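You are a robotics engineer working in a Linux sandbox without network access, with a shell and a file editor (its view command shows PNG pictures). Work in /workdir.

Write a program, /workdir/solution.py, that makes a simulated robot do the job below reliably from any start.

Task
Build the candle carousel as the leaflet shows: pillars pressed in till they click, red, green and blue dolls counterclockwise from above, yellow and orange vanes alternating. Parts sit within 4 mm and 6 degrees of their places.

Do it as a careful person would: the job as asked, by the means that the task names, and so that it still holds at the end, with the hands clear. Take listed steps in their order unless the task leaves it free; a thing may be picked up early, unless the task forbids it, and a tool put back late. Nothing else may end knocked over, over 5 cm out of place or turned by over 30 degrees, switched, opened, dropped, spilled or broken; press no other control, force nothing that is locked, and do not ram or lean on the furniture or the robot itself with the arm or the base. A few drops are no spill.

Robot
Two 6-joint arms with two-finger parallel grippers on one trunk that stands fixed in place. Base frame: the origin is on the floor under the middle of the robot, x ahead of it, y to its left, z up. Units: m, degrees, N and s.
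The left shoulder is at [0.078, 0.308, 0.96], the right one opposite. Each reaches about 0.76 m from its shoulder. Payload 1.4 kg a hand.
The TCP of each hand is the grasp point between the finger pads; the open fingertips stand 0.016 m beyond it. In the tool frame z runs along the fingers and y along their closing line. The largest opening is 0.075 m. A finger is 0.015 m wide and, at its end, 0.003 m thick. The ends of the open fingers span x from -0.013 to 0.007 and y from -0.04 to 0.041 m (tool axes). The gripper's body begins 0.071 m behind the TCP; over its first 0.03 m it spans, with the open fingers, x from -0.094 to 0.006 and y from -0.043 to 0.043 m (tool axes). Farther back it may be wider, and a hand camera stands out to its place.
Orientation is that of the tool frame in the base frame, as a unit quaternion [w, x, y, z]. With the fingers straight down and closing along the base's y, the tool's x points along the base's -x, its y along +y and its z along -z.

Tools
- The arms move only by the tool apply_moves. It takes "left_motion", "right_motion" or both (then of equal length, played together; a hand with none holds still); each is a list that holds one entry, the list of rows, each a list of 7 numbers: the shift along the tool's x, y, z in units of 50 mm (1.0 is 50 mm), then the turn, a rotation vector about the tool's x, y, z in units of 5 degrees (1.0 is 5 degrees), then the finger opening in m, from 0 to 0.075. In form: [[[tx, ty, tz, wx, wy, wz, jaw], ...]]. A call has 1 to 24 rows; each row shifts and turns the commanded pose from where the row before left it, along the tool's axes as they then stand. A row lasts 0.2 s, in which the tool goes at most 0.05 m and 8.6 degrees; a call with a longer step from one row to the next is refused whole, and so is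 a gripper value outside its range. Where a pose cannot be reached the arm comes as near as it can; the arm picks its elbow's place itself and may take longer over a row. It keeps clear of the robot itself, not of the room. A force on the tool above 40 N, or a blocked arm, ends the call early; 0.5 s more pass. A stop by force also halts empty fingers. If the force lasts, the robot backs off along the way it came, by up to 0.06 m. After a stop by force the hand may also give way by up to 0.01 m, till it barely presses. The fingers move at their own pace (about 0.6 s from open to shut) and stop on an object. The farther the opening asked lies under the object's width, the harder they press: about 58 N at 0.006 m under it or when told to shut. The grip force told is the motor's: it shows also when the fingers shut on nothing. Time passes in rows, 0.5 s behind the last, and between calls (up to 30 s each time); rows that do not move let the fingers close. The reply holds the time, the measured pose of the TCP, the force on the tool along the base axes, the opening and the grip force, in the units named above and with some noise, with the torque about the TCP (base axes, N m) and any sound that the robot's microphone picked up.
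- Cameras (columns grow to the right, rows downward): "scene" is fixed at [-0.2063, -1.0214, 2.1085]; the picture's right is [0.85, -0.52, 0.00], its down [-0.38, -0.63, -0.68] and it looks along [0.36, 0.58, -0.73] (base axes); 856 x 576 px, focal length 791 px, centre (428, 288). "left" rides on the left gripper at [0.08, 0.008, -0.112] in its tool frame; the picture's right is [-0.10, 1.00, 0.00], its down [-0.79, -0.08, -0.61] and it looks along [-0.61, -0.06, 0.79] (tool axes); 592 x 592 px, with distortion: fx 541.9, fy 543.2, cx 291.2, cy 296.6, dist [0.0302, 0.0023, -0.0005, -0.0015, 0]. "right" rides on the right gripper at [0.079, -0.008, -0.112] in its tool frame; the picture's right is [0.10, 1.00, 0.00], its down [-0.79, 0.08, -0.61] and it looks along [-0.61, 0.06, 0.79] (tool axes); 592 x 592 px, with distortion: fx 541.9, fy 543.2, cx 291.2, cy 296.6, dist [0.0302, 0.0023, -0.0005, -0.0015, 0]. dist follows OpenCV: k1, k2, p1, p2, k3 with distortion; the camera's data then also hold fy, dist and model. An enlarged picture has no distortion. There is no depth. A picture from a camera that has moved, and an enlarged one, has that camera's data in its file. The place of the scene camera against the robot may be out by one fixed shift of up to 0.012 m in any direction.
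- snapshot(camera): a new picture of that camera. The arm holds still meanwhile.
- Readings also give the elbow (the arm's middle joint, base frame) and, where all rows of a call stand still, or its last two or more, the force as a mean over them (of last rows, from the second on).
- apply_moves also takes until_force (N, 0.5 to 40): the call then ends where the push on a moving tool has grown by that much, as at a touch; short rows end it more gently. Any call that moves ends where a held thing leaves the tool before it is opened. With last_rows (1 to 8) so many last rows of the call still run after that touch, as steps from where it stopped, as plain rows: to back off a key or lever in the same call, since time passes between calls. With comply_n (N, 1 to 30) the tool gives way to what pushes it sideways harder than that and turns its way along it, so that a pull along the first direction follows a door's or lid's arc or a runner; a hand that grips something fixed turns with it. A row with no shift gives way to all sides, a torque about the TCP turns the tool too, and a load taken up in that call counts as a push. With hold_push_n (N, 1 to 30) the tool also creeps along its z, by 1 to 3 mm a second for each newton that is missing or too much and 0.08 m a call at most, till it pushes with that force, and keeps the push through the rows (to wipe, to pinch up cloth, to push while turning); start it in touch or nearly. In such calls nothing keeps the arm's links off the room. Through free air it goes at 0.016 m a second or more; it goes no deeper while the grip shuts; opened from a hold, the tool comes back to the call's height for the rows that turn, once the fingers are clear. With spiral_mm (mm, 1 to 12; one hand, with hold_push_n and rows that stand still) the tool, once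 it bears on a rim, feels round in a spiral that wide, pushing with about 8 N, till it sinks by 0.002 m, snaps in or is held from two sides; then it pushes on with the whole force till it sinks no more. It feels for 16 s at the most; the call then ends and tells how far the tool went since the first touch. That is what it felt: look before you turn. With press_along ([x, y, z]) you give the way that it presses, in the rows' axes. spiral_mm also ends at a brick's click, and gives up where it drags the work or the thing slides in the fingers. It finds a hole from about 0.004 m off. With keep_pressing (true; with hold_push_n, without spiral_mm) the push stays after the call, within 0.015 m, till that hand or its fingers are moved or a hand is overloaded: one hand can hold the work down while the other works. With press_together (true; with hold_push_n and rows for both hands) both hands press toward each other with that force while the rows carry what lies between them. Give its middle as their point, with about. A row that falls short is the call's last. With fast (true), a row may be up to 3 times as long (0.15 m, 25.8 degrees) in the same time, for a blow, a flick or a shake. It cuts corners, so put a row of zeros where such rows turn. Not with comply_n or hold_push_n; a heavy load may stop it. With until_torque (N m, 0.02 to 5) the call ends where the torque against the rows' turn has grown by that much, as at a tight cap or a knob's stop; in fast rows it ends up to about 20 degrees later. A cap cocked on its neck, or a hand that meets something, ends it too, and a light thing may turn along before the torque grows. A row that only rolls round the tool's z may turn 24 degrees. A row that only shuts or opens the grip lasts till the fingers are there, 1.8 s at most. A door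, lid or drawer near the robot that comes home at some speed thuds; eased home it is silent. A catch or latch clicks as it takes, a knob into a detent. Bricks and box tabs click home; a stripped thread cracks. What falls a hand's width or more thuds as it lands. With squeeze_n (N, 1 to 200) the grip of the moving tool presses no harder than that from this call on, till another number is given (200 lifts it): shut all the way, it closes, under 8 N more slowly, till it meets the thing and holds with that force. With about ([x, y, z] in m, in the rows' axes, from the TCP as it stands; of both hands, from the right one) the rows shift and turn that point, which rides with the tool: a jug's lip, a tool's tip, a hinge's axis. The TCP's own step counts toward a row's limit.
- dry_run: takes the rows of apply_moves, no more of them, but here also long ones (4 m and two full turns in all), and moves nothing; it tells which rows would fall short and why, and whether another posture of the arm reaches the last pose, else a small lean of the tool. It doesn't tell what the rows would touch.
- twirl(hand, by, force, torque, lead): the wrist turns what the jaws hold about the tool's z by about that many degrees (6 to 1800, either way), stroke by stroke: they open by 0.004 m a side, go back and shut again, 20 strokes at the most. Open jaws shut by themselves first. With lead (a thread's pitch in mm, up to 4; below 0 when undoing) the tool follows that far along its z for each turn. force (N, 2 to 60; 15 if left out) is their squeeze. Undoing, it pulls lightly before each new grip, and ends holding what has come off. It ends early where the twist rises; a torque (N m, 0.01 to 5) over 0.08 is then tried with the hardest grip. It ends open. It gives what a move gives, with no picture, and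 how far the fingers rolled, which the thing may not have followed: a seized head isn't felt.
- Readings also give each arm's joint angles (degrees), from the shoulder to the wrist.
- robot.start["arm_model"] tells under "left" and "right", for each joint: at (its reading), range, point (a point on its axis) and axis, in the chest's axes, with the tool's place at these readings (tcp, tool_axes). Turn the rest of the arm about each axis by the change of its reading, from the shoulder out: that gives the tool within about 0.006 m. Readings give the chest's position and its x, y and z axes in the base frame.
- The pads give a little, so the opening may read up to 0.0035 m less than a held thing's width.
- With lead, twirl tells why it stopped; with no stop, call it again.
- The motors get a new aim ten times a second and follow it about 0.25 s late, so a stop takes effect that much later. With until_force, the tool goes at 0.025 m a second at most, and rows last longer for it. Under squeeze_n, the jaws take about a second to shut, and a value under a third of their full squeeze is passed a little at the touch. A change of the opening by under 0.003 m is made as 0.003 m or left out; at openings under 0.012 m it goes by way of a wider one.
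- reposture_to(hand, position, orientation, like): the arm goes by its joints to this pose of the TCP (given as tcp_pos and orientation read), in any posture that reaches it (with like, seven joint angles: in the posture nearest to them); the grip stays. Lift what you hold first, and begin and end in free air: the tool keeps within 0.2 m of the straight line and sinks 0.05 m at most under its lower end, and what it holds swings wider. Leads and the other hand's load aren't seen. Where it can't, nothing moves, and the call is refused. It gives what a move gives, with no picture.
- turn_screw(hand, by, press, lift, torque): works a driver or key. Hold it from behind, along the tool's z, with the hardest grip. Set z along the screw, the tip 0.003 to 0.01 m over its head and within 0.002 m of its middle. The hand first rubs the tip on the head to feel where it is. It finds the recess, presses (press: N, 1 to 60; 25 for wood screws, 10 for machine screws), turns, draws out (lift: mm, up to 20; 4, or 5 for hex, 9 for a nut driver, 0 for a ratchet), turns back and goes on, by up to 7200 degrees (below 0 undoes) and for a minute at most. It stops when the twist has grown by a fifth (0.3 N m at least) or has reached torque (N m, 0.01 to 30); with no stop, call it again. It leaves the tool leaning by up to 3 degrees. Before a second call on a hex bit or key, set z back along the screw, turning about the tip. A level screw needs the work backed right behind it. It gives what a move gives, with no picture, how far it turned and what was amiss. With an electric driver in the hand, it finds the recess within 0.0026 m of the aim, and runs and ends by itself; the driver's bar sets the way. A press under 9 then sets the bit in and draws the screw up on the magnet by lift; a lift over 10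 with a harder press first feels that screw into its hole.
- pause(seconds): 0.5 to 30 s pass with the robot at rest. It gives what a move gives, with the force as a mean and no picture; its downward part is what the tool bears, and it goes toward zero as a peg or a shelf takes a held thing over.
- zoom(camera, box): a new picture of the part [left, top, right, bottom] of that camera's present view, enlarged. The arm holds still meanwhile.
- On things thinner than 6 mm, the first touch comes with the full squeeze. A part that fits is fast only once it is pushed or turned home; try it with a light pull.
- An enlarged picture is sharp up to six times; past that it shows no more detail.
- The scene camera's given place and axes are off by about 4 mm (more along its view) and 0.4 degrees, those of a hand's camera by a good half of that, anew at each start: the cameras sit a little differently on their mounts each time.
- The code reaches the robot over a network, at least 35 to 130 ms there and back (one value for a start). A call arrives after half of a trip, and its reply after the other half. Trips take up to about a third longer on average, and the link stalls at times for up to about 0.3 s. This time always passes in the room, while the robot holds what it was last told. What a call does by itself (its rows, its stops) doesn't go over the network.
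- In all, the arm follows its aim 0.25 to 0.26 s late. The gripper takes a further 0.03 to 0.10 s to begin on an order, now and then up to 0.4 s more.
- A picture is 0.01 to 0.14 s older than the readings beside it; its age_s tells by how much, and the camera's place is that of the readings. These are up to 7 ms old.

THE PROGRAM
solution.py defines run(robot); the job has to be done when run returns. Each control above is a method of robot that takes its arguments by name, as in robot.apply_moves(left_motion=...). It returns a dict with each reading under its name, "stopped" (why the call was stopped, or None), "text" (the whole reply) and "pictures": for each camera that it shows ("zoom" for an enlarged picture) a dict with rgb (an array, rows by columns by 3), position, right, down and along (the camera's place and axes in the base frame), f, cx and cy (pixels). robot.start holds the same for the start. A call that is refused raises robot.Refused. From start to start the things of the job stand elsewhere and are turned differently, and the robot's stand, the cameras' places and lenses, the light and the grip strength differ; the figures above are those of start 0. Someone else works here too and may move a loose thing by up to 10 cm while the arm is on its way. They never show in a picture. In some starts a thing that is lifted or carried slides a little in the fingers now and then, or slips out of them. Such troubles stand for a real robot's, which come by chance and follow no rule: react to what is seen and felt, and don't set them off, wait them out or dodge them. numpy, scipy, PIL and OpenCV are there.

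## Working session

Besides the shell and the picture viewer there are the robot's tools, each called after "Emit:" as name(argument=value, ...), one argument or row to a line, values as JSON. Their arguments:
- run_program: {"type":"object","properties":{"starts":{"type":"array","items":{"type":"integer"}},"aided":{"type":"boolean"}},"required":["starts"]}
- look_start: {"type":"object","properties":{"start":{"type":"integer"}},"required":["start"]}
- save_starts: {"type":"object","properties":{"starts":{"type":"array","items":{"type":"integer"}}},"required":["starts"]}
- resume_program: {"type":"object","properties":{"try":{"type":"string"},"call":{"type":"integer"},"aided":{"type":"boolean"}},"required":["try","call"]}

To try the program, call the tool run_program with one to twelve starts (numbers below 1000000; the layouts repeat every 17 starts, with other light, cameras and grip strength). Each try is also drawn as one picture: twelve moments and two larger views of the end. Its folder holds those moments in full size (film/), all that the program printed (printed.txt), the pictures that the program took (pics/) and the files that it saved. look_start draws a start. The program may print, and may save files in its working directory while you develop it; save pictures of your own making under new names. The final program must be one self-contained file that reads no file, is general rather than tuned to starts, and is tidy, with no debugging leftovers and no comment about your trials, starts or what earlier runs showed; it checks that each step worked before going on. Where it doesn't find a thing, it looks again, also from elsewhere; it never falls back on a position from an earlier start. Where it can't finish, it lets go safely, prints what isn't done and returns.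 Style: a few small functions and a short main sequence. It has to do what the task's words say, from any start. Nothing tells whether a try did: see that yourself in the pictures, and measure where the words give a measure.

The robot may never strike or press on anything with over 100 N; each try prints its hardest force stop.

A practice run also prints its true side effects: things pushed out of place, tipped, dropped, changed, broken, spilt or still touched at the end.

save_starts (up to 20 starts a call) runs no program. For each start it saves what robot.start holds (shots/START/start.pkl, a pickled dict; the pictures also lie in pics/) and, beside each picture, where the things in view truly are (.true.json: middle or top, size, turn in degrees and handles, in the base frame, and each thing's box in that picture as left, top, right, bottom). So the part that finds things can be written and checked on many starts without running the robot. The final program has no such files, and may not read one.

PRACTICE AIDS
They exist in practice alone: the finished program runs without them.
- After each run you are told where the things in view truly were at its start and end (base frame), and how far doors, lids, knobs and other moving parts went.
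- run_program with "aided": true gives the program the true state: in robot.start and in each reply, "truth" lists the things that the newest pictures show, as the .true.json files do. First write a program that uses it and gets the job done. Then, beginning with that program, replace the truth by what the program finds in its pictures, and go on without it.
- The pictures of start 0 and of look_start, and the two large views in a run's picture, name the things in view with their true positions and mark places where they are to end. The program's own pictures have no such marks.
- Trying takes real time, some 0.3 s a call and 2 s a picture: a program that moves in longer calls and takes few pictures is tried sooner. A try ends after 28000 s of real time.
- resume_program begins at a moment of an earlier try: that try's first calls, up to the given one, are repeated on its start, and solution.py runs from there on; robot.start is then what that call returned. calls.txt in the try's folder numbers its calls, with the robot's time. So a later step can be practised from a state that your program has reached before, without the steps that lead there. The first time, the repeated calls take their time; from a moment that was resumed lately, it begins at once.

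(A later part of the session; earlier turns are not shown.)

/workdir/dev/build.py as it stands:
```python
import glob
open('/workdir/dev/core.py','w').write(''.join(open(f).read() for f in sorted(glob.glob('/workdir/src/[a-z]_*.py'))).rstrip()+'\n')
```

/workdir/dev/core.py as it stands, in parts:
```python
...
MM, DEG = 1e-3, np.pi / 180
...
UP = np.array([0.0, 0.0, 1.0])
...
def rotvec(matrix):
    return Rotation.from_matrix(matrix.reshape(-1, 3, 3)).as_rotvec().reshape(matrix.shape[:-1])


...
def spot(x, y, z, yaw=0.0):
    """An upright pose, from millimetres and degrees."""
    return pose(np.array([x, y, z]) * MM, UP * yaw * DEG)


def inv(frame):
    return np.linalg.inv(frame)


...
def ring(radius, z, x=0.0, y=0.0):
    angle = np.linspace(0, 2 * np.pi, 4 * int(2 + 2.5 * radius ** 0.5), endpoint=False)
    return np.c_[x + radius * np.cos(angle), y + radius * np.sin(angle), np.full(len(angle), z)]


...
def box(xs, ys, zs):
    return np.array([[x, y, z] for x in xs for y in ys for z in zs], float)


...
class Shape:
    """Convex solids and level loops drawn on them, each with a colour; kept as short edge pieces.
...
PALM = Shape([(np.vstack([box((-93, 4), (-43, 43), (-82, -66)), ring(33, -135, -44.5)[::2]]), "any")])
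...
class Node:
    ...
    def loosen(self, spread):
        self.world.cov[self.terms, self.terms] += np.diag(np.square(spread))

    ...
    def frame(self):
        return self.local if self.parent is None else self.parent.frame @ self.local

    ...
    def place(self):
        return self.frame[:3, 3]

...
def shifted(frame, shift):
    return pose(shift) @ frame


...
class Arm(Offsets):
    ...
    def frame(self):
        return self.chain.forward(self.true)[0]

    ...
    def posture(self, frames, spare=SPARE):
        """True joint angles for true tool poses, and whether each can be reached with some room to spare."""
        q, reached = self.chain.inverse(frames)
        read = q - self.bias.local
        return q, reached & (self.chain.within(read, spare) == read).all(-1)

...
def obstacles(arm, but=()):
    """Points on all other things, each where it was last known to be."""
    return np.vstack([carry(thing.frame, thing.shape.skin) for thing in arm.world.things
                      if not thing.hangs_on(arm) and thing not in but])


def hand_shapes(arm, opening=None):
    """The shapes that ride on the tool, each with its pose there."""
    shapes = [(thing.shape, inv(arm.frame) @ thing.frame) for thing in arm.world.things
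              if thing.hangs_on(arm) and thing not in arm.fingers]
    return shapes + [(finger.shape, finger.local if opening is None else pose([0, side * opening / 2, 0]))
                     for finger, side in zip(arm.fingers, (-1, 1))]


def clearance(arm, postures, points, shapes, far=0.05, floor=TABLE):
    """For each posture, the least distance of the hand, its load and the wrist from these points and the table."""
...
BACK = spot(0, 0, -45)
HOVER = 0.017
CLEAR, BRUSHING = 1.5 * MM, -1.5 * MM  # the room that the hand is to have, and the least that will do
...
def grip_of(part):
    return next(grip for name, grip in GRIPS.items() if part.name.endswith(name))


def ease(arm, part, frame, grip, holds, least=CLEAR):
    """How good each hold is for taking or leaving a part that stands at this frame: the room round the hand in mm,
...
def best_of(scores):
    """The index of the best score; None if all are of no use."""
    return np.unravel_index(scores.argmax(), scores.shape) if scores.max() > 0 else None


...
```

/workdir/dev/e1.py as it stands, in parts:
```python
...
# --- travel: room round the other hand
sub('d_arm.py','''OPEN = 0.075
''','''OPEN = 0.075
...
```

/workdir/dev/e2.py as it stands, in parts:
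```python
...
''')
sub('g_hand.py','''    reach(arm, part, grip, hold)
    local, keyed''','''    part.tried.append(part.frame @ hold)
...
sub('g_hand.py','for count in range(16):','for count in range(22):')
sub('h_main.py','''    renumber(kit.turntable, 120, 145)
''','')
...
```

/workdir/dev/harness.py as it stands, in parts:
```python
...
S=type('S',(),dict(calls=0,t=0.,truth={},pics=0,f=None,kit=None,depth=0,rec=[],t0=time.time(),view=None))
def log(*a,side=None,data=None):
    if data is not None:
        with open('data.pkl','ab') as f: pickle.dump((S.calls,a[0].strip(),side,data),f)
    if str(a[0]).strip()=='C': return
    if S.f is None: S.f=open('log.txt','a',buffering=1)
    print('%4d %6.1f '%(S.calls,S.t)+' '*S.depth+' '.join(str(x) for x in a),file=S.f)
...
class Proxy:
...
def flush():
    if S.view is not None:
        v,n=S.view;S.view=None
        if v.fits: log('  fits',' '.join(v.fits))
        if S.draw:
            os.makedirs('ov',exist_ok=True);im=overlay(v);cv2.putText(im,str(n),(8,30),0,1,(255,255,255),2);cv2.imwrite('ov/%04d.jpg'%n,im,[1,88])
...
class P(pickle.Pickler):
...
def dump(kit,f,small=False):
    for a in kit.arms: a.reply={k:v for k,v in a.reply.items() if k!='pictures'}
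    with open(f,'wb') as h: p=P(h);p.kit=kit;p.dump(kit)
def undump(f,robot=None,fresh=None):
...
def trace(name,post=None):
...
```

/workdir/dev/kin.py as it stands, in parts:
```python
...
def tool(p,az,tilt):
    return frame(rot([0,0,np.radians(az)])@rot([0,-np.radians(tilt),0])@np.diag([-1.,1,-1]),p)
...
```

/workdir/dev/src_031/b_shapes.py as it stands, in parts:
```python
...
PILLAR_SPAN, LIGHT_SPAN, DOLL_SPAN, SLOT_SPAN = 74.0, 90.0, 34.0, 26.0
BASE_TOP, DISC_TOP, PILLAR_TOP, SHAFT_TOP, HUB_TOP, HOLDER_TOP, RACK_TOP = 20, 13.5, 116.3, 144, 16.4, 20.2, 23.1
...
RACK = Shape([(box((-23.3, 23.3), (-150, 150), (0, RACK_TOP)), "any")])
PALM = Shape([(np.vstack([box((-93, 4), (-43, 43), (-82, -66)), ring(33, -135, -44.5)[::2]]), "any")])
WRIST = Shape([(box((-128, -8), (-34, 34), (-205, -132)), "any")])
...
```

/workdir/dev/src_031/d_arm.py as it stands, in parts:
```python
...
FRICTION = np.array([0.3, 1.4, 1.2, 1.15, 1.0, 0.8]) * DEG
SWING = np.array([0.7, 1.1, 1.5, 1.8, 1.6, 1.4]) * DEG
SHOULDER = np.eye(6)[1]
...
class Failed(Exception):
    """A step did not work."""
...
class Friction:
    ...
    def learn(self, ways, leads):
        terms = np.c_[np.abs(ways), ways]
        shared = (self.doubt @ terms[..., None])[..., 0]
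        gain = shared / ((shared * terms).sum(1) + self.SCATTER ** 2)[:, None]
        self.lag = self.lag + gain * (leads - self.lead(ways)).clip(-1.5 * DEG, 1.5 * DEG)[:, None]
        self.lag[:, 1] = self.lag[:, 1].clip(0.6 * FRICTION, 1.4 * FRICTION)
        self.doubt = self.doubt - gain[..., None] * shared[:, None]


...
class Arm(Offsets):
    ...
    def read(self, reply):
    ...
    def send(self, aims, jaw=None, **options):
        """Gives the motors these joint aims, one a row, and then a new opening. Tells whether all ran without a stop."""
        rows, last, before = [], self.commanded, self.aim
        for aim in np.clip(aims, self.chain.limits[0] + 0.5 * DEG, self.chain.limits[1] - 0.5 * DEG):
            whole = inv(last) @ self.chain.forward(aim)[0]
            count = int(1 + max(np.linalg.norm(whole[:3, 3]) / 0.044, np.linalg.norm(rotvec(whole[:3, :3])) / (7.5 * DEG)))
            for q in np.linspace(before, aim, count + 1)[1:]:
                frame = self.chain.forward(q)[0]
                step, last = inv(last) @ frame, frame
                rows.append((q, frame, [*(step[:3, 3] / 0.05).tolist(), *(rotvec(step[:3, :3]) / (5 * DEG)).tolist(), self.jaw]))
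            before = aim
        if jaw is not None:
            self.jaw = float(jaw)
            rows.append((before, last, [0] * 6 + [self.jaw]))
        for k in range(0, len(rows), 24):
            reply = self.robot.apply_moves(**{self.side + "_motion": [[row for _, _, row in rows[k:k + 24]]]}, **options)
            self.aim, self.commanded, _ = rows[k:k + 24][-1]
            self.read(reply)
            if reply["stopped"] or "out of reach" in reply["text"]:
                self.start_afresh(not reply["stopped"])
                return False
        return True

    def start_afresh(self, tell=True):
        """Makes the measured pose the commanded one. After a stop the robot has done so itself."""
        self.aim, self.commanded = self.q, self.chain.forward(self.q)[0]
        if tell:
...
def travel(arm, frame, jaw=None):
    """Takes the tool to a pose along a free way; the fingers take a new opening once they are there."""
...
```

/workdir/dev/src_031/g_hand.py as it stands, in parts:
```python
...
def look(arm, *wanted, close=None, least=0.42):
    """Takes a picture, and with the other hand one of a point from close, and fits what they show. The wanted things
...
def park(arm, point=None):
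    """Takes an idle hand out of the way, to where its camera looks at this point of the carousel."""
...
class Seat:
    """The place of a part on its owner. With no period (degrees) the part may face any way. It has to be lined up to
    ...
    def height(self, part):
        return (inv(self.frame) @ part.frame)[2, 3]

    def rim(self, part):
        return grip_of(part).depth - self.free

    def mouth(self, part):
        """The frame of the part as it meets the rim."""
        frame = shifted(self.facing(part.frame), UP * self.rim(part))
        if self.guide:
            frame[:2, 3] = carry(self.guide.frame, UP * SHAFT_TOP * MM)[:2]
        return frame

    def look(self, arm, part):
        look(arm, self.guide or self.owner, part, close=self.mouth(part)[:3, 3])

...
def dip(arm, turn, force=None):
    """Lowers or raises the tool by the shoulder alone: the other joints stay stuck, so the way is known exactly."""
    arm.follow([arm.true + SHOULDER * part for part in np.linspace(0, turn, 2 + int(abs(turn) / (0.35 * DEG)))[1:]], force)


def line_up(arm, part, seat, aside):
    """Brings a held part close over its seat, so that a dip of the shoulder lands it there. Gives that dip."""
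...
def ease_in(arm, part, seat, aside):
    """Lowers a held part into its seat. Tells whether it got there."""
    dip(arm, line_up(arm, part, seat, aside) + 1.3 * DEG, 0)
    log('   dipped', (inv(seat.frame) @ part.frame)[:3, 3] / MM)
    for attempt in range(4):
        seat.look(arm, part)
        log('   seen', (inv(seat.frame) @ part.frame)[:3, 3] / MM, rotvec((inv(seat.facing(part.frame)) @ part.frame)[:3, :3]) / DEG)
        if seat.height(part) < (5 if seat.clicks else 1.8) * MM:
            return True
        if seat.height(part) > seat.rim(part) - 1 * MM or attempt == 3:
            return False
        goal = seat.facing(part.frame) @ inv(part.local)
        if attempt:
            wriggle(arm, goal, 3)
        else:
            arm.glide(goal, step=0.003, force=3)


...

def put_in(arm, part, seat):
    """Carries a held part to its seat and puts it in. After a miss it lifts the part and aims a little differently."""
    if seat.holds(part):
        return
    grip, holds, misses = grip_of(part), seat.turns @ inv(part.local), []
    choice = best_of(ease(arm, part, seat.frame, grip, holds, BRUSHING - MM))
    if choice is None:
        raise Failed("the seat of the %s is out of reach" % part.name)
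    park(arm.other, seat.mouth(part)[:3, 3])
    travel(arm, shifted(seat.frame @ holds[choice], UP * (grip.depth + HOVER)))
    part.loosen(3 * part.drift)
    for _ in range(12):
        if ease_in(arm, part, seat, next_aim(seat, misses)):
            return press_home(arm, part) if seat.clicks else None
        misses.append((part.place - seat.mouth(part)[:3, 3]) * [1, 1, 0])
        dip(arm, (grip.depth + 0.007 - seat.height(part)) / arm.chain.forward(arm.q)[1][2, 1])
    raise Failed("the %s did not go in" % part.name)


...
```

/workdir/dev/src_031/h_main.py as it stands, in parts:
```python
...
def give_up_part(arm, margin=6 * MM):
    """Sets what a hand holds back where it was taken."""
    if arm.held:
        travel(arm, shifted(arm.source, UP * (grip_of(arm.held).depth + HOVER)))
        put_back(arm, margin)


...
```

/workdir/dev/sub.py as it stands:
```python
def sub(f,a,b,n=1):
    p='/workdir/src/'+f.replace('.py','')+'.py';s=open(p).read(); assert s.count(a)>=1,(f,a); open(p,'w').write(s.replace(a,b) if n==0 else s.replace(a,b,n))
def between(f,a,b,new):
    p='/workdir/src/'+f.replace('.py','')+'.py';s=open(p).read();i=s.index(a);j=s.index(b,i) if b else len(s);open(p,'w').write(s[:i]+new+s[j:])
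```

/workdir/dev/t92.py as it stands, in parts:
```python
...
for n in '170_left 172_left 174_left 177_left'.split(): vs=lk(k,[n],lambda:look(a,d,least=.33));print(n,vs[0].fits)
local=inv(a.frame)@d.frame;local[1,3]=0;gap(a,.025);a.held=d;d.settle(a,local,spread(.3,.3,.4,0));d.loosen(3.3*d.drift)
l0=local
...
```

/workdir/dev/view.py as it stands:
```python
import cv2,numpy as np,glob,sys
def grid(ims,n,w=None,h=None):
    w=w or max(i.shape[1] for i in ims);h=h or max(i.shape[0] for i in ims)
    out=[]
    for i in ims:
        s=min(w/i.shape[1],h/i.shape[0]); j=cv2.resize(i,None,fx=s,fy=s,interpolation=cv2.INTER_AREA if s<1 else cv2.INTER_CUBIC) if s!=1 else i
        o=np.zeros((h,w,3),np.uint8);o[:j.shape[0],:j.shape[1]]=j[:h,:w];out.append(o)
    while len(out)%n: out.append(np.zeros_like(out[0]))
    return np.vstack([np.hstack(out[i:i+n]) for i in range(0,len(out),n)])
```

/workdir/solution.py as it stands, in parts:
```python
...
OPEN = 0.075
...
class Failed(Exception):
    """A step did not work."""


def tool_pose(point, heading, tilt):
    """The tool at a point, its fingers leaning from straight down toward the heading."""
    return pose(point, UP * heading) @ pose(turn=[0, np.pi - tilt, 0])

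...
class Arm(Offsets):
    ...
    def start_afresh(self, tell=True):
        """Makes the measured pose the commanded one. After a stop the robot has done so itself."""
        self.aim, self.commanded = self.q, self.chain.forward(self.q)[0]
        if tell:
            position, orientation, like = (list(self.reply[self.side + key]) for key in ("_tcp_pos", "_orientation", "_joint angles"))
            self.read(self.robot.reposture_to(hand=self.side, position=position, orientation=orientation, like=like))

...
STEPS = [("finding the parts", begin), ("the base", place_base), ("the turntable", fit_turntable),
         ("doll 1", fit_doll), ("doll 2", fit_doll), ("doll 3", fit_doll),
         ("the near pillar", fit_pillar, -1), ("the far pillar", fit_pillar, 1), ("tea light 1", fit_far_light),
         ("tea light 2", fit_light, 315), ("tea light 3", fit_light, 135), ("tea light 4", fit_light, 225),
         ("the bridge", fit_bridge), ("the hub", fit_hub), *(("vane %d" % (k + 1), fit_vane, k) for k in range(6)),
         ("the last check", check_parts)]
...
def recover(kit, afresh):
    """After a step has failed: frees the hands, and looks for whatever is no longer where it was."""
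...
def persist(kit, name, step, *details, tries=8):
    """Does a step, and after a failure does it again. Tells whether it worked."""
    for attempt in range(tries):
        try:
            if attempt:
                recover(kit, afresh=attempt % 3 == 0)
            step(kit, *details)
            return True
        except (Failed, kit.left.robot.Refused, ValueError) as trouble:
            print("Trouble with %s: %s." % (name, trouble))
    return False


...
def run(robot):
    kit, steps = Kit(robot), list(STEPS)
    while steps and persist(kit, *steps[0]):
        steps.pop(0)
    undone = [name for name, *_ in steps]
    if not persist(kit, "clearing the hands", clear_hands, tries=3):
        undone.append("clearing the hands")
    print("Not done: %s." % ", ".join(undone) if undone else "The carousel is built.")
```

View /tmp/v/a.png

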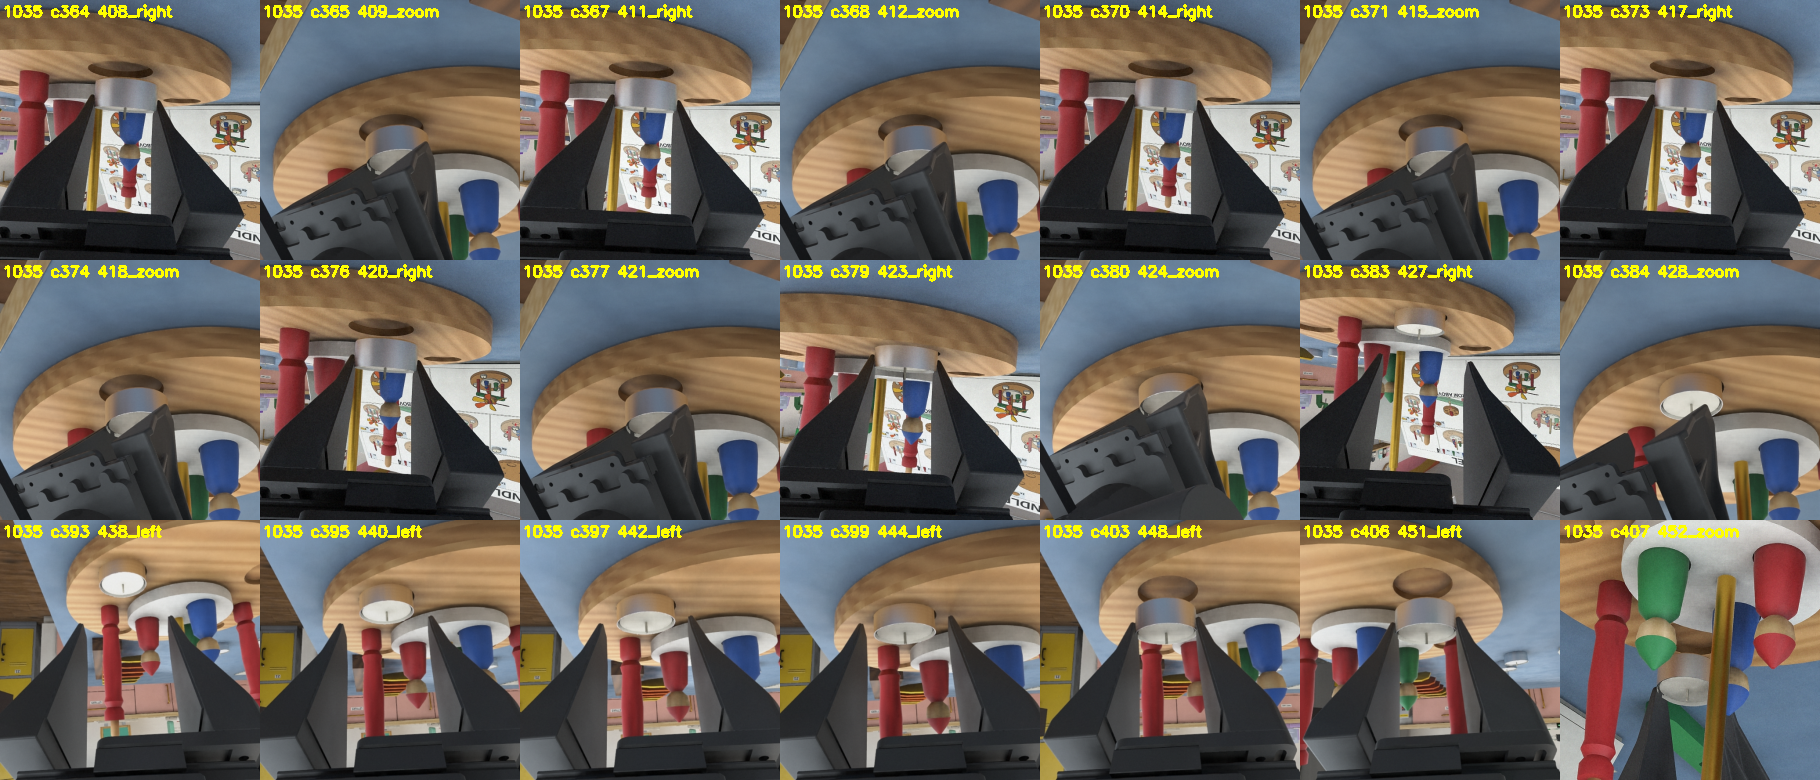

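```bash
cd /workdir/dev; sed -n 70,100p harness.py; nproc; cat > t97.py <<'E'
from rp import *
import re,collections,multiprocessing as mp
big=Shape([(np.vstack([box((-95.5, 4), (-43, 43), (-82, -66)), ring(33, -135, -44.5)[::2]]), "any")])
def room(a,p):
    g=grip_of(p);tool=p.frame@inv(p.local);st=np.array([tool,shifted(tool,UP*(g.depth+HOVER)),tool@BACK]);q,ok=a.posture(st,2*DEG)
    pts=obstacles(a,[p]+a.other.parts);pts=pts[pts[:,2]>p.place[2]+g.tips-.5*MM]
    sh=[s for s in hand_shapes(a,g.opening) if s[0] is not p.shape]
    return [clearance(a,q,pts,x,.012,0).min()/MM for x in(sh,[(big if s is PALM else s,l) for s,l in sh])],ok.all()
def one(r):
    o=[];first=None
    for l in open(r+'/log.txt'):
        if ' put_in ' in l: H=[]
        if 'hover' in l: H.append(int(l.split()[0]))
        if ' seen ' in l: n=int(l.split()[0])
        if ' leave ' in l:
            try:
                k0,k=undump(r+'/st/%04d.pkl'%(H[0]-1)),undump(r+'/st/%04d.pkl'%n)
                k1=undump(r+'/st/%04d.pkl'%(H[1]-1)) if len(H)>1 else k
            except Exception as e: print('x',e);continue
            g=lambda k:[a for a in k.arms if a.held][0]
            a=g(k);d=inv(g(k0).held.local)@g(k1).held.local
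            o.append((r[-12:],n,a.held.name.split()[-1],np.linalg.norm(rotvec(d[:3,:3]))/DEG,np.linalg.norm(d[:3,3])/MM,*room(a,a.held)))
    return o
with mp.Pool(4) as P: O=sum(P.map(one,[r for r in sorted(glob.glob('../runs/02[89]_*')) if os.path.exists(r+'/st')]),[])
pickle.dump(O,open('/tmp/O.pkl','wb'))
for nm in sorted({o[2] for o in O}):
    X=[o for o in O if o[2]==nm];print(nm,len(X),'slide',np.percentile([o[3] for o in X],[50,90,100]),'room',np.percentile([o[5][0] for o in X],[0,5,50]),'big',np.percentile([o[5][1] for o in X],[0,5,50]),'unreach',sum(not o[6] for o in X))
for o in O:
    if o[3]>3 or o[4]>3: print(o[:3],np.array(o[3:5]),np.array(o[5]),o[6])
E
time python3 t97.py 2>&1 | tail -50
```

```text
    def persistent_load(s,i): return s.robot if i=='robot' else getattr(s.fresh,i[4:]).lens if i.startswith('lens') else s.fresh.world.things[int(i[5:])].shape
def dump(kit,f,small=False):
    for a in kit.arms: a.reply={k:v for k,v in a.reply.items() if k!='pictures'}
    with open(f,'wb') as h: p=P(h);p.kit=kit;p.dump(kit)
def undump(f,robot=None,fresh=None):
    class R: start=pickle.load(open(glob.glob(os.path.dirname(f)+'/start.pkl')[0] if os.path.exists(os.path.dirname(f)+'/start.pkl') else os.path.dirname(f)+'/../start.pkl','rb'))
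    u=U(open(f,'rb'));u.robot=robot;u.fresh=fresh or Kit(R);k=u.load()
    for t,f in zip(k.world.things,u.fresh.world.things):
        t.__class__=f.__class__
        for a,v in vars(f).items():
            if a not in vars(t) or a in('patch','yaws','period','slip','ahead'): setattr(t,a,None if a=='lay' else v)
    for a,f in zip(k.arms,u.fresh.arms): a.chain.limits=f.chain.limits
    return k
def key(r): return json.dumps([round(r['time'],1)]+[np.round(r[h+'_tcp_pos'],4).tolist() for h in('left','right')])
def checkpoint(kit,k):
    flush();S.proxy.pause(seconds=.5)
    f=os.path.abspath('ck_%02d.pkl'%k);dump(kit,f)
    with open('/workdir/dev/ck.txt','a') as h: h.write(json.dumps([key(S.last),f,k,S.calls])+'\n')
    log('CHECKPOINT',k,'real %.0f cpu %.0f pics %d'%(time.time()-S.t0,time.process_time(),S.pics))
def trace(name,post=None):
    fn=getattr(core,name)
    @functools.wraps(fn)
    def w(*a,**k):
        log(name,*[x.name if isinstance(x,Thing) else x.side for x in a if isinstance(x,(Thing,Arm))]);S.depth+=1
        try: r=fn(*a,**k)
        except Failed as e: log('FAILED',e);raise
        finally: S.depth-=1
        if post: log(' ->',post(r,*a,**k))
        return r
    setattr(core,name,w)
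def run(robot,steps,stop=99):
2
bridge 21 slide [0.2 0.7 0.9] room [12. 12. 12.] big [12. 12. 12.] unreach 0
doll 69 slide [0.4 0.8 2.4] room [ 3.3  9.  10.8] big [ 2.2  8.3 10.4] unreach 0
hub 21 slide [0.1 0.2 0.2] room [12. 12. 12.] big [12. 12. 12.] unreach 0
light 107 slide [0.3 0.7 2.5] room [ 2.7  4.9 10.9] big [ 2.7  4.9 10.9] unreach 0
pillar 46 slide [0.2 0.5 1.1] room [ 9.9 11.7 12. ] big [ 9.9 11.7 12. ] unreach 0
turntable 23 slide [0.4 0.5 0.8] room [12. 12. 12.] big [12. 12. 12.] unreach 0
vane 124 slide [0.3 0.8 4. ] room [0.2 1.2 2. ] big [0.2 1.2 2. ] unreach 0
('028_start513', 842, 'vane') [3.9 1.6] [8.5 8.5] True
('029_start683', 765, 'vane') [4.  1.3] [5.7 5.7] True
('029_start683', 1097, 'vane') [3.6 1.4] [1.9 1.9] True
('029_start691', 531, 'light') [0.3 3.2] [6. 6.] True
('029_start691', 927, 'vane') [3.7 2.8] [3.3 3.3] True
real	0m46.517s
user	1m25.076s
sys	0m3.798s
```

```bash
cd /workdir/dev; cat sub.py; cat > ed14.py <<'E'
import re
def sub(f,a,b):
    p='/workdir/src/'+f;s=open(p).read();assert s.count(a)==1,(f,a,s.count(a));open(p,'w').write(s.replace(a,b))
sub('b_shapes.py','box((-93, 4), (-43, 43), (-82, -66))','box((-95.5, 4), (-43, 43), (-82, -66))')
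sub('d_arm.py','''SWING = np''','''SAG_MOST = np.array([1.7, 2.1, 3.8, 2.3, 1.1, 1.6]) * DEG
SWING = np''')
sub('d_arm.py','''        self.lag[:, 1] = self.lag[:, 1].clip(0.6 * FRICTION, 1.4 * FRICTION)
''','''        self.lag = self.lag.clip(np.c_[-SAG_MOST, 0.6 * FRICTION], np.c_[SAG_MOST, 1.4 * FRICTION])
''')
sub('g_hand.py','''    dip(arm, line_up(arm, part, seat, aside) + 1.3 * DEG, 0)
''','''    lag = arm.friction.lag
    dip(arm, line_up(arm, part, seat, aside) + 1.3 * DEG, 0)
''')
sub('g_hand.py','''            return True
        if seat.height(part) > seat.rim(part) - 1 * MM''','''            return True
        if seat.height(part) > grip_of(part).depth + 5 * MM:
            arm.friction.lag = lag  # what held the joints back was no friction
            raise Failed("something holds up the hand with the " + part.name)
        if seat.height(part) > seat.rim(part) - 1 * MM''')
sub('g_hand.py','''def put_in(arm, part, seat):
    """Carries a held part to its seat and puts it in. After a miss it lifts the part and aims a little differently."""
    if seat.holds(part):
        return
    grip, holds, misses = grip_of(part), seat.turns @ inv(part.local), []
    choice = best_of(ease(arm, part, seat.frame, grip, holds, BRUSHING - MM))
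    if choice is None:
        raise Failed("the seat of the %s is out of reach" % part.name)
    park(arm.other, seat.mouth(part)[:3, 3])
    travel(arm, shifted(seat.frame @ holds[choice], UP * (grip.depth + HOVER)))
    part.loosen(3 * part.drift)
    for _ in range(12):
''','''def bring(arm, part, seat):
    """Carries a held part over its seat, from the side where the hand has most room. If the part has turned in the
    fingers on the way, that side is chosen anew."""
    grip = grip_of(part)
    for _ in range(3):
        hold = inv(part.local)
        choice = best_of(ease(arm, part, seat.frame, grip, seat.turns @ hold, BRUSHING))
        if choice is None:
            raise Failed("the hand has no room at the seat of the " + part.name)
        park(arm.other, seat.mouth(part)[:3, 3])
        travel(arm, shifted(seat.frame @ seat.turns[choice] @ hold, UP * (grip.depth + HOVER)))
        part.loosen(3 * part.drift)
        seat.look(arm, part)
        if np.linalg.norm(rotvec((hold @ part.local)[:3, :3])) < 4 * DEG:
            return


def put_in(arm, part, seat):
    """Puts a held part into its seat. After a miss it lifts the part and aims a little differently."""
    if seat.holds(part):
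        return
    bring(arm, part, seat)
    misses = []
    for _ in range(12):
'''.replace('hold, BRUSHING))','hold, BRUSHING - MM))'))
sub('g_hand.py','dip(arm, (grip.depth + 0.007 - seat.height(part))','dip(arm, (grip_of(part).depth + 0.007 - seat.height(part))')
sub('h_main.py','''    """Sets what a hand holds back where it was taken."""
    if arm.held:
''','''    """Sets what a hand holds back where it was taken, allowing for how it lies in the fingers now."""
    if arm.held:
        carrier, local, _ = arm.held.lay
        arm.source = (carrier.frame @ local if carrier else local) @ inv(arm.held.local)
''')
E
python3 ed14.py && python3 build.py; cat > t98.py <<'E'
from rp import *
k=undump('/tmp/k1028.pkl');a=k.left;d=k.dolls[1];k.dolls[0].found=True
seat=Seat(k.turntable,spot(0,0,0,120)@spot(DOLL_SPAN,0,DISC_TOP-5));g=grip_of(d)
H=seat.turns@inv(d.local);e=ease(a,d,seat.frame,g,H,BRUSHING-MM)
pts=obstacles(a,[d]+k.right.parts);pts=pts[pts[:,2]>seat.frame[2,3]+g.tips]
for h,x in zip(H,e):
    t=seat.frame@h;q,ok=a.posture(t[None],2*DEG)
    if ok[0]: print('%.0f'%(np.arctan2(t[1,2],t[0,2])/DEG),'%.1f'%x,clearance(a,q,pts,hand_shapes(a,g.opening),.03,0)/MM,q[0]/DEG)
E
ls /tmp/start.pkl 2>/dev/null; cp ../shots/1028/start.pkl /tmp/start.pkl; python3 t98.py
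```

```text
def sub(f,a,b,n=1):
    p='/workdir/src/'+f.replace('.py','')+'.py';s=open(p).read(); assert s.count(a)>=1,(f,a); open(p,'w').write(s.replace(a,b) if n==0 else s.replace(a,b,n))
def between(f,a,b,new):
    p='/workdir/src/'+f.replace('.py','')+'.py';s=open(p).read();i=s.index(a);j=s.index(b,i) if b else len(s);open(p,'w').write(s[:i]+new+s[j:])
/tmp/start.pklTraceback (most recent call last):
  File "/workdir/dev/t98.py", line 2, in <module>
    k=undump('/tmp/k1028.pkl');a=k.left;d=k.dolls[1];k.dolls[0].found=True
  File "/workdir/dev/harness.py", line 76, in undump
    u=U(open(f,'rb'));u.robot=robot;u.fresh=fresh or Kit(R);k=u.load()
                                                              ~~~~~~^^
  File "/workdir/dev/harness.py", line 69, in find_class
    def find_class(s,m,n): return super().find_class(m,'Part' if n=='Loose' else n)
                                  ~~~~~~~~~~~~~~~~~~^^^^^^^^^^^^^^^^^^^^^^^^^^^^^^^
AttributeError: Can't get attribute 'R' on <module '__main__' from '/workdir/dev/t98.py'>
```

```bash
cd /workdir/dev; sed -i '1a class R: pass' t98.py; python3 t98.py; cat t88.py
```

```text
-131 -1.0 [-26.2] [  29.3   63.6   50.2   74.5   54.7 -103.7]
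-119 -1.0 [-21.7] [ 29.1  56.1  64.7  59.2  53.9 -89.2]
-107 -1.0 [-18.] [ 29.2  50.1  76.2  44.9  54.9 -74.3]
-95 -1.0 [-15.4] [ 29.8  45.3  85.6  32.1  57.7 -59.6]
-83 -1.0 [-14.3] [ 30.7  41.7  93.   21.3  62.3 -45.6]
-71 -1.0 [-14.5] [ 31.9  39.1  98.6  12.8  68.3 -32.6]
-59 -1.0 [-14.3] [ 33.5  37.3 102.4   6.9  75.4 -20.5]
-47 -1.0 [-14.3] [ 35.2  36.4 104.6   3.6  83.2  -8.9]
-35 -1.0 [-10.5] [ 37.1  36.1 105.2   2.7  91.3   2.3]
-23 -1.0 [-6.8] [ 38.9  36.5 104.2   4.3  99.4  13.6]
-11 -1.0 [-4.8] [ 40.6  37.7 101.6   8.5 107.   25.3]
1 -1.0 [-3.5] [ 42.1  39.7  97.2  15.2 113.8  37.8]
13 -1.0 [-3.] [ 43.3  42.6  91.2  24.4 119.4  51.1]
25 -1.0 [-3.3] [ 44.1  46.5  83.2  35.9 123.4  65.4]
37 -1.0 [-4.4] [ 44.5  51.6  73.2  49.3 125.7  80.3]
49 -1.0 [-7.1] [ 44.6  58.   60.9  63.9 126.   95.2]
61 -1.0 [-10.3] [ 44.4  66.2  45.3  79.6 124.6 109.5]
from dry import *
import dry
mode=sys.argv[1];N={'n':0}
_let_go,_glide,_lift=c.let_go,Arm.glide,c.lift
def let_go(arm,grip):
    name=arm.held and arm.held.name
    if name and (mode=='all' or 'vane' in name) and (name,id(arm.held)) not in N:
        N[name,id(arm.held)]=1
        if mode=='glide':
            def bad(s,*a,**k): Arm.glide=_glide;raise Failed('x')
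            Arm.glide=bad;p=arm.place.copy();_let_go(arm,grip);LOG.append('up%s'%((arm.place-p)*1e3).round());return
        _let_go(arm,grip);raise Failed('injected')
    _let_go(arm,grip)
c.let_go=let_go
c.lift=lambda a,p:(LOG.append('lift'),_lift(a,p))
seed=int(sys.argv[2]);dry.RNG=np.random.default_rng(seed)
class R:
    start=pickle.load(open(f'../shots/{seed%17}/start.pkl','rb'))
    class Refused(Exception): pass
c.survey=lambda k:truth(k,seed%17,dry.RNG,0)
c.run(R);print(' '.join(LOG))
```

```bash
cd /workdir/dev; cat > ed15.py <<'E'
from sub import *
between('g_hand','def bring(','    misses = []','''def bring(arm, part, seat, least):
    """Carries a held part over its seat, from the side where the hand has most room. Tells whether it has enough."""
    grip, holds = grip_of(part), seat.turns @ inv(part.local)
    choice = best_of(ease(arm, part, seat.frame, grip, holds, least))
    if choice is None:
        return False
    park(arm.other, seat.mouth(part)[:3, 3])
    travel(arm, shifted(seat.frame @ holds[choice], UP * (grip.depth + HOVER)))
    part.loosen(3 * part.drift)
    seat.look(arm, part)
    return True


def put_in(arm, part, seat):
    """Carries a held part to its seat and puts it in. After a miss it lifts the part and aims a little differently."""
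    if seat.holds(part):
        return
    held_as = part.local
    if not bring(arm, part, seat, BRUSHING - MM):
        raise Failed("the seat of the %s is out of reach" % part.name)
    if np.linalg.norm(rotvec((inv(held_as) @ part.local)[:3, :3])) > 4 * DEG and not bring(arm, part, seat, 0):
        raise BadHold("the %s has turned in the fingers" % part.name)
''')
sub('g_hand','raise Failed("something holds up','raise BadHold("something holds up')
sub('d_arm','''    """A step did not work."""
''','''    """A step did not work."""


class BadHold(Failed):
    """A part has to be set down and taken anew."""
''')
sub('h_main','''    for attempt in range(tries):
        try:
            if attempt:
                recover(kit, afresh=attempt % 3 == 0)
''','''    afresh = False
    for attempt in range(tries):
        try:
            if attempt:
                recover(kit, afresh)
''')
sub('h_main','''            print("Trouble with %s: %s." % (name, trouble))
''','''            print("Trouble with %s: %s." % (name, trouble))
            afresh = isinstance(trouble, BadHold) or attempt % 3 == 2
''')
E
PYTHONPATH=.:$PYTHONPATH python3 ed15.py && python3 build.py; sed -n '100,140p' harness.py; cat sol_steps.py
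cat > sol_1028.py <<'E'
import sys;sys.path.insert(0,'/workdir/dev')
import harness,core,os
from harness import *
MODE='MODE_'
def run(robot):
    log0=core.log
    src=open('/workdir/dev/t92.py').read().replace('from rp import *','').replace("'../","'/workdir/").split("seat=Seat")[0]
    src=src.replace("a.held=d;","a.held=d;a.source=a.frame;d.lay=(None,d.local,d.drift);d.tried.append(a.frame);")
    core.log=lambda *a,**k:None;S.draw=False
    G=dict(globals());exec(src,G);k=G['k'];core.log=log0;S.kit=k;S.view=None;S.draw=True
    P=S.proxy=Proxy(robot)
    for t in(k.turntable,k.dolls[0]): t.built_in=True
    k.turntable.spun=30
    for a,jaw in zip(k.arms,(0,OPEN)):
        a.robot,a.jaw=P,jaw;a.read(robot.start);a.start_afresh()
    for n in 'put_in bring line_up leave recover give_up_part put_back let_go take lift withdraw travel steer'.split(): trace(n)
    if MODE=='guard':
        b=core.bring;N=[]
        core.bring=lambda a,p,s,least:True if least==0 and not N and not N.append(1) else b(a,p,s,least)
    for st in core.STEPS[4:5]+[("clearing",core.clear_hands)]: print(st[0],core.persist(k,*st))
    flush()
E
sed 's/MODE_/plain/' sol_1028.py > ../solution.py
```

```text
def run(robot,steps,stop=99):
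    S.proxy=robot=Proxy(robot);first=0
    if robot.start['time']>0:
        r=robot.start;v=lambda k:np.hstack(json.loads(k))
        c=sorted(((np.abs(v(a[0])-v(key(r)))*np.r_[.002,np.ones(6)]).max(),-i,a) for i,a in enumerate(map(json.loads,open('/workdir/dev/ck.txt'))))[0]
        assert c[0]<.003,c
        _,f,first,S.calls=c[2];kit=undump(f,robot);S.t=r['time']
        os.system('cp %s/start.pkl .'%os.path.dirname(f));log('RESUMED',f)
    else:
        pickle.dump(robot.start,open('start.pkl','wb'));kit=Kit(robot)
    S.kit=kit
    try:
        for k,step in list(enumerate(steps(kit)))[first:stop]:
            step();checkpoint(kit,k+1)
        print('ok t=%.0f'%S.t)
    except Failed as e: print('FAILED step',k,e);log('GAVE UP',e)
    except Stop: print('cap at step',k);log('GAVE UP cap')
    except Exception: log(traceback.format_exc());print(traceback.format_exc()[-300:])
    flush();dump(kit,'end.pkl')
import sys,os
sys.path.insert(0,'/workdir/dev')
import harness,core
from core import *
from harness import log,trace
for n in 'travel reach grab take lift let_go steer line_up wriggle press_home put_in leave drag put_back stroke recover survey'.split(): trace(n)
harness.S.cap=2300
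def do(k,x):
    if not core.persist(k,*x): raise Failed(x[0])
def steps(k):
    return [lambda x=x:do(k,x) for x in core.STEPS+[('',core.clear_hands)]]
def run(robot):
    harness.run(robot,steps)
```

Emit:
resume_program(
  try="032_start1028",
  call=153,
)

```text
start 1028: the program ran to its end; ended at 414 s after 69 calls; force stops 0; side effects: none; picture: runs/034_start1028/film.png
truly, at the start (base frame, m): carousel base middle [0.541, 0.043, 0.75], turned -84.0 degrees; doll turntable middle [0.417, 0.428, 0.834], turned -96.0 degrees; red carousel doll middle [0.51, 0.202, 0.773], turned -97.0 degrees; green carousel doll middle [0.503, 0.334, 0.773], turned -124.0 degrees; blue carousel doll middle [0.569, 0.314, 0.773], turned -89.0 degrees; carousel bridge middle [0.661, 0.302, 0.747], turned -122.0 degrees; rotor hub middle [0.635, 0.45, 0.762], turned -67.0 degrees; yellow vane middle [0.46, -0.176, 0.766], turned -3.0 degrees; orange vane middle [0.457, -0.226, 0.766], turned -3.0 degrees; yellow vane middle [0.448, -0.376, 0.766], turned -3.0 degrees; orange vane middle [0.454, -0.276, 0.766], turned -3.0 degrees; yellow vane middle [0.445, -0.426, 0.766], turned -3.0 degrees; orange vane middle [0.451, -0.326, 0.766], turned -3.0 degrees; tea light middle [0.565, -0.13, 0.748], turned -84.0 degrees; tea light middle [0.627, -0.219, 0.748], turned -115.0 degrees; tea light middle [0.547, -0.272, 0.748], turned -99.0 degrees
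truly, at the end (base frame, m): carousel base middle [0.479, 0.012, 0.75], turned -5.0 degrees; doll turntable middle [0.479, 0.011, 0.833], turned -19.0 degrees; red carousel doll middle [0.501, -0.015, 0.801], turned 1.0 degrees; green carousel doll middle [0.497, 0.331, 0.773], turned -123.0 degrees; blue carousel doll middle [0.445, 0.005, 0.801], turned -159.0 degrees; carousel bridge middle [0.661, 0.302, 0.747], turned -122.0 degrees; rotor hub middle [0.635, 0.45, 0.762], turned -67.0 degrees; yellow vane middle [0.46, -0.176, 0.766], turned -3.0 degrees; orange vane middle [0.457, -0.226, 0.766], turned -3.0 degrees; yellow vane middle [0.448, -0.376, 0.766], turned -3.0 degrees; orange vane middle [0.454, -0.276, 0.766], turned -3.0 degrees; yellow vane middle [0.445, -0.426, 0.766], turned -3.0 degrees; orange vane middle [0.451, -0.326, 0.766], turned -3.0 degrees; tea light middle [0.565, -0.13, 0.748], turned -84.0 degrees; tea light middle [0.627, -0.219, 0.748], turned -115.0 degrees; tea light middle [0.547, -0.272, 0.748], turned -99.0 degrees
[]
False [478.  25. 740.]
[['tealig:0.63', 'tealig:0.70', 'tealig:0.51', 'base:0.97', 'turnta:0.80', 'base:0.82', 'turnta:0.82'], ['base:0.95', 'turnta:0.74', 'base:0.75', 'turnta:0.75']] [481.7  16.3 740. ] -57.67268568234812
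-177.67268876846248
[['base:0.83', 'tealig:0.59', 'turnta:0.68', 'reddol:0.82'], ['base:0.72', 'turnta:0.73', 'reddol:0.80']]
170_left ['bridge:0.85', 'base:0.83', 'bluedo:0.78', 'turnta:0.62', 'reddol:0.81', 'tealig:0.62', 'greend:0.81']
172_left ['bridge:0.77', 'base:0.84', 'reddol:0.80', 'greend:0.76']
174_left ['bridge:0.74', 'base:0.82', 'reddol:0.83', 'greend:0.79']
177_left ['bridge:0.70', 'base:0.75', 'reddol:0.88', 'greend:0.80']
181 in hand [-0.3 -0.1  0.1] [-0.   0.2  0. ] true tilt 43.2 
Trouble with doll 2: the green doll has turned in the fingers.
doll 2 True
clearing True
```

```bash
cd /workdir/dev; grep -v fits ../runs/034_start1028/log.txt | grep -v ' J ' | head -30 | cut -c1-150; sed 's/MODE_/guard/; s/STEPS\[4:5\]/STEPS[4:6]/' sol_1028.py > ../solution.py; (python3 dry.py 0 1 2 3 4 5 6 7 8 > /tmp/dry_a.txt 2>&1; python3 dry.py 9 10 11 12 13 14 15 16 > /tmp/dry_b.txt 2>&1) >/dev/null 2>&1 &
```

```text
   2  292.2 put_in left green doll
   2  292.2     sits [-3.5  3.  19.8] [ 0.5  0.1 -0. ]
   2  292.2  bring left green doll
   2  292.2   travel left
   5  294.5      spin turntable 30 -1.0 49.005766373273495
   5  294.5  bring left green doll
   5  294.5  FAILED the green doll has turned in the fingers
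   5  294.5 TROUBLE BadHold the green doll has turned in the fingers
   5  294.5 recover
   5  294.5  withdraw left
   5  294.5   travel left
   6  300.9  give_up_part left
   6  300.9   travel left
   7  304.7   put_back left
   8  307.7    let_go left
  10  312.0  travel left
  12  318.4  withdraw right
  12  318.4 steer turntable
  12  318.4    left to go [ 0.  0. -0.] -119.07401011968106
  12  318.4    stroke 1 8 0 [np.int64(22), np.int64(4)] 10.813145405037497
  12  318.4    stroke 2 8 0 [np.int64(22), np.int64(4)] 10.681132661874223
  12  318.4    stroke 3 8 0 [np.int64(23), np.int64(4)] 10.4823834360753
  12  318.4    stroke 4 8 0 [np.int64(23), np.int64(5)] 9.777713758488947
  12  318.4    stroke 5 8 0 [np.int64(24), np.int64(5)] 9.638377005894677
  12  318.4    stroke 6 8 0 [np.int64(25), np.int64(5)] 8.98391920964595
  12  318.4    stroke 7 8 0 [np.int64(25), np.int64(6)] 8.215979608027626
  12  318.4    stroke 8 8 0 [np.int64(26), np.int64(7)] 7.7960939142409975
  12  318.4  travel left
  16  327.8     miss [  1.9  -2.7 -26.9] [ 0.6 -0.1  0.2] z 20.7
  18  330.2     miss [  0.8   0.3 -12.9] [0.  0.2 0.2] z 10.0
```

Emit:
resume_program(
  try="032_start1028",
  call=153,
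)

```text
start 1028: the program ran to its end; ended at 529 s after 149 calls; force stops 0; side effects: none; picture: runs/035_start1028/film.png
truly, at the start (base frame, m): carousel base middle [0.541, 0.043, 0.75], turned -84.0 degrees; doll turntable middle [0.417, 0.428, 0.834], turned -96.0 degrees; red carousel doll middle [0.51, 0.202, 0.773], turned -97.0 degrees; green carousel doll middle [0.503, 0.334, 0.773], turned -124.0 degrees; blue carousel doll middle [0.569, 0.314, 0.773], turned -89.0 degrees; carousel bridge middle [0.661, 0.302, 0.747], turned -122.0 degrees; rotor hub middle [0.635, 0.45, 0.762], turned -67.0 degrees; yellow vane middle [0.46, -0.176, 0.766], turned -3.0 degrees; orange vane middle [0.457, -0.226, 0.766], turned -3.0 degrees; yellow vane middle [0.448, -0.376, 0.766], turned -3.0 degrees; orange vane middle [0.454, -0.276, 0.766], turned -3.0 degrees; yellow vane middle [0.445, -0.426, 0.766], turned -3.0 degrees; orange vane middle [0.451, -0.326, 0.766], turned -3.0 degrees; tea light middle [0.565, -0.13, 0.748], turned -84.0 degrees; tea light middle [0.627, -0.219, 0.748], turned -115.0 degrees; tea light middle [0.547, -0.272, 0.748], turned -99.0 degrees
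truly, at the end (base frame, m): carousel base middle [0.483, 0.011, 0.75], turned -5.0 degrees; doll turntable middle [0.483, 0.011, 0.833], turned 17.0 degrees; red carousel doll middle [0.516, 0.004, 0.801], turned 37.0 degrees; green carousel doll middle [0.473, 0.044, 0.801], turned 127.0 degrees; blue carousel doll middle [0.459, -0.013, 0.801], turned -136.0 degrees; carousel bridge middle [0.661, 0.302, 0.747], turned -122.0 degrees; rotor hub middle [0.635, 0.45, 0.762], turned -67.0 degrees; yellow vane middle [0.46, -0.176, 0.766], turned -3.0 degrees; orange vane middle [0.457, -0.226, 0.766], turned -3.0 degrees; yellow vane middle [0.448, -0.376, 0.766], turned -3.0 degrees; orange vane middle [0.454, -0.276, 0.766], turned -3.0 degrees; yellow vane middle [0.445, -0.426, 0.766], turned -3.0 degrees; orange vane middle [0.451, -0.326, 0.766], turned -3.0 degrees; tea light middle [0.565, -0.13, 0.748], turned -84.0 degrees; tea light middle [0.627, -0.219, 0.748], turned -115.0 degrees; tea light middle [0.547, -0.272, 0.748], turned -99.0 degrees
[]
False [478.  25. 740.]
[['tealig:0.63', 'tealig:0.70', 'tealig:0.51', 'base:0.97', 'turnta:0.80', 'base:0.82', 'turnta:0.82'], ['base:0.95', 'turnta:0.74', 'base:0.75', 'turnta:0.75']] [481.7  16.3 740. ] -57.67268568234812
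-177.67268876846248
[['base:0.83', 'tealig:0.59', 'turnta:0.68', 'reddol:0.82'], ['base:0.72', 'turnta:0.73', 'reddol:0.80']]
170_left ['bridge:0.85', 'base:0.83', 'bluedo:0.78', 'turnta:0.62', 'reddol:0.81', 'tealig:0.62', 'greend:0.81']
172_left ['bridge:0.77', 'base:0.84', 'reddol:0.80', 'greend:0.76']
174_left ['bridge:0.74', 'base:0.82', 'reddol:0.83', 'greend:0.79']
177_left ['bridge:0.70', 'base:0.75', 'reddol:0.88', 'greend:0.80']
181 in hand [-0.3 -0.1  0.1] [-0.   0.2  0. ] true tilt 43.2 
Trouble with doll 2: something holds up the hand with the green doll.
doll 2 True
doll 3 True
clearing True
```

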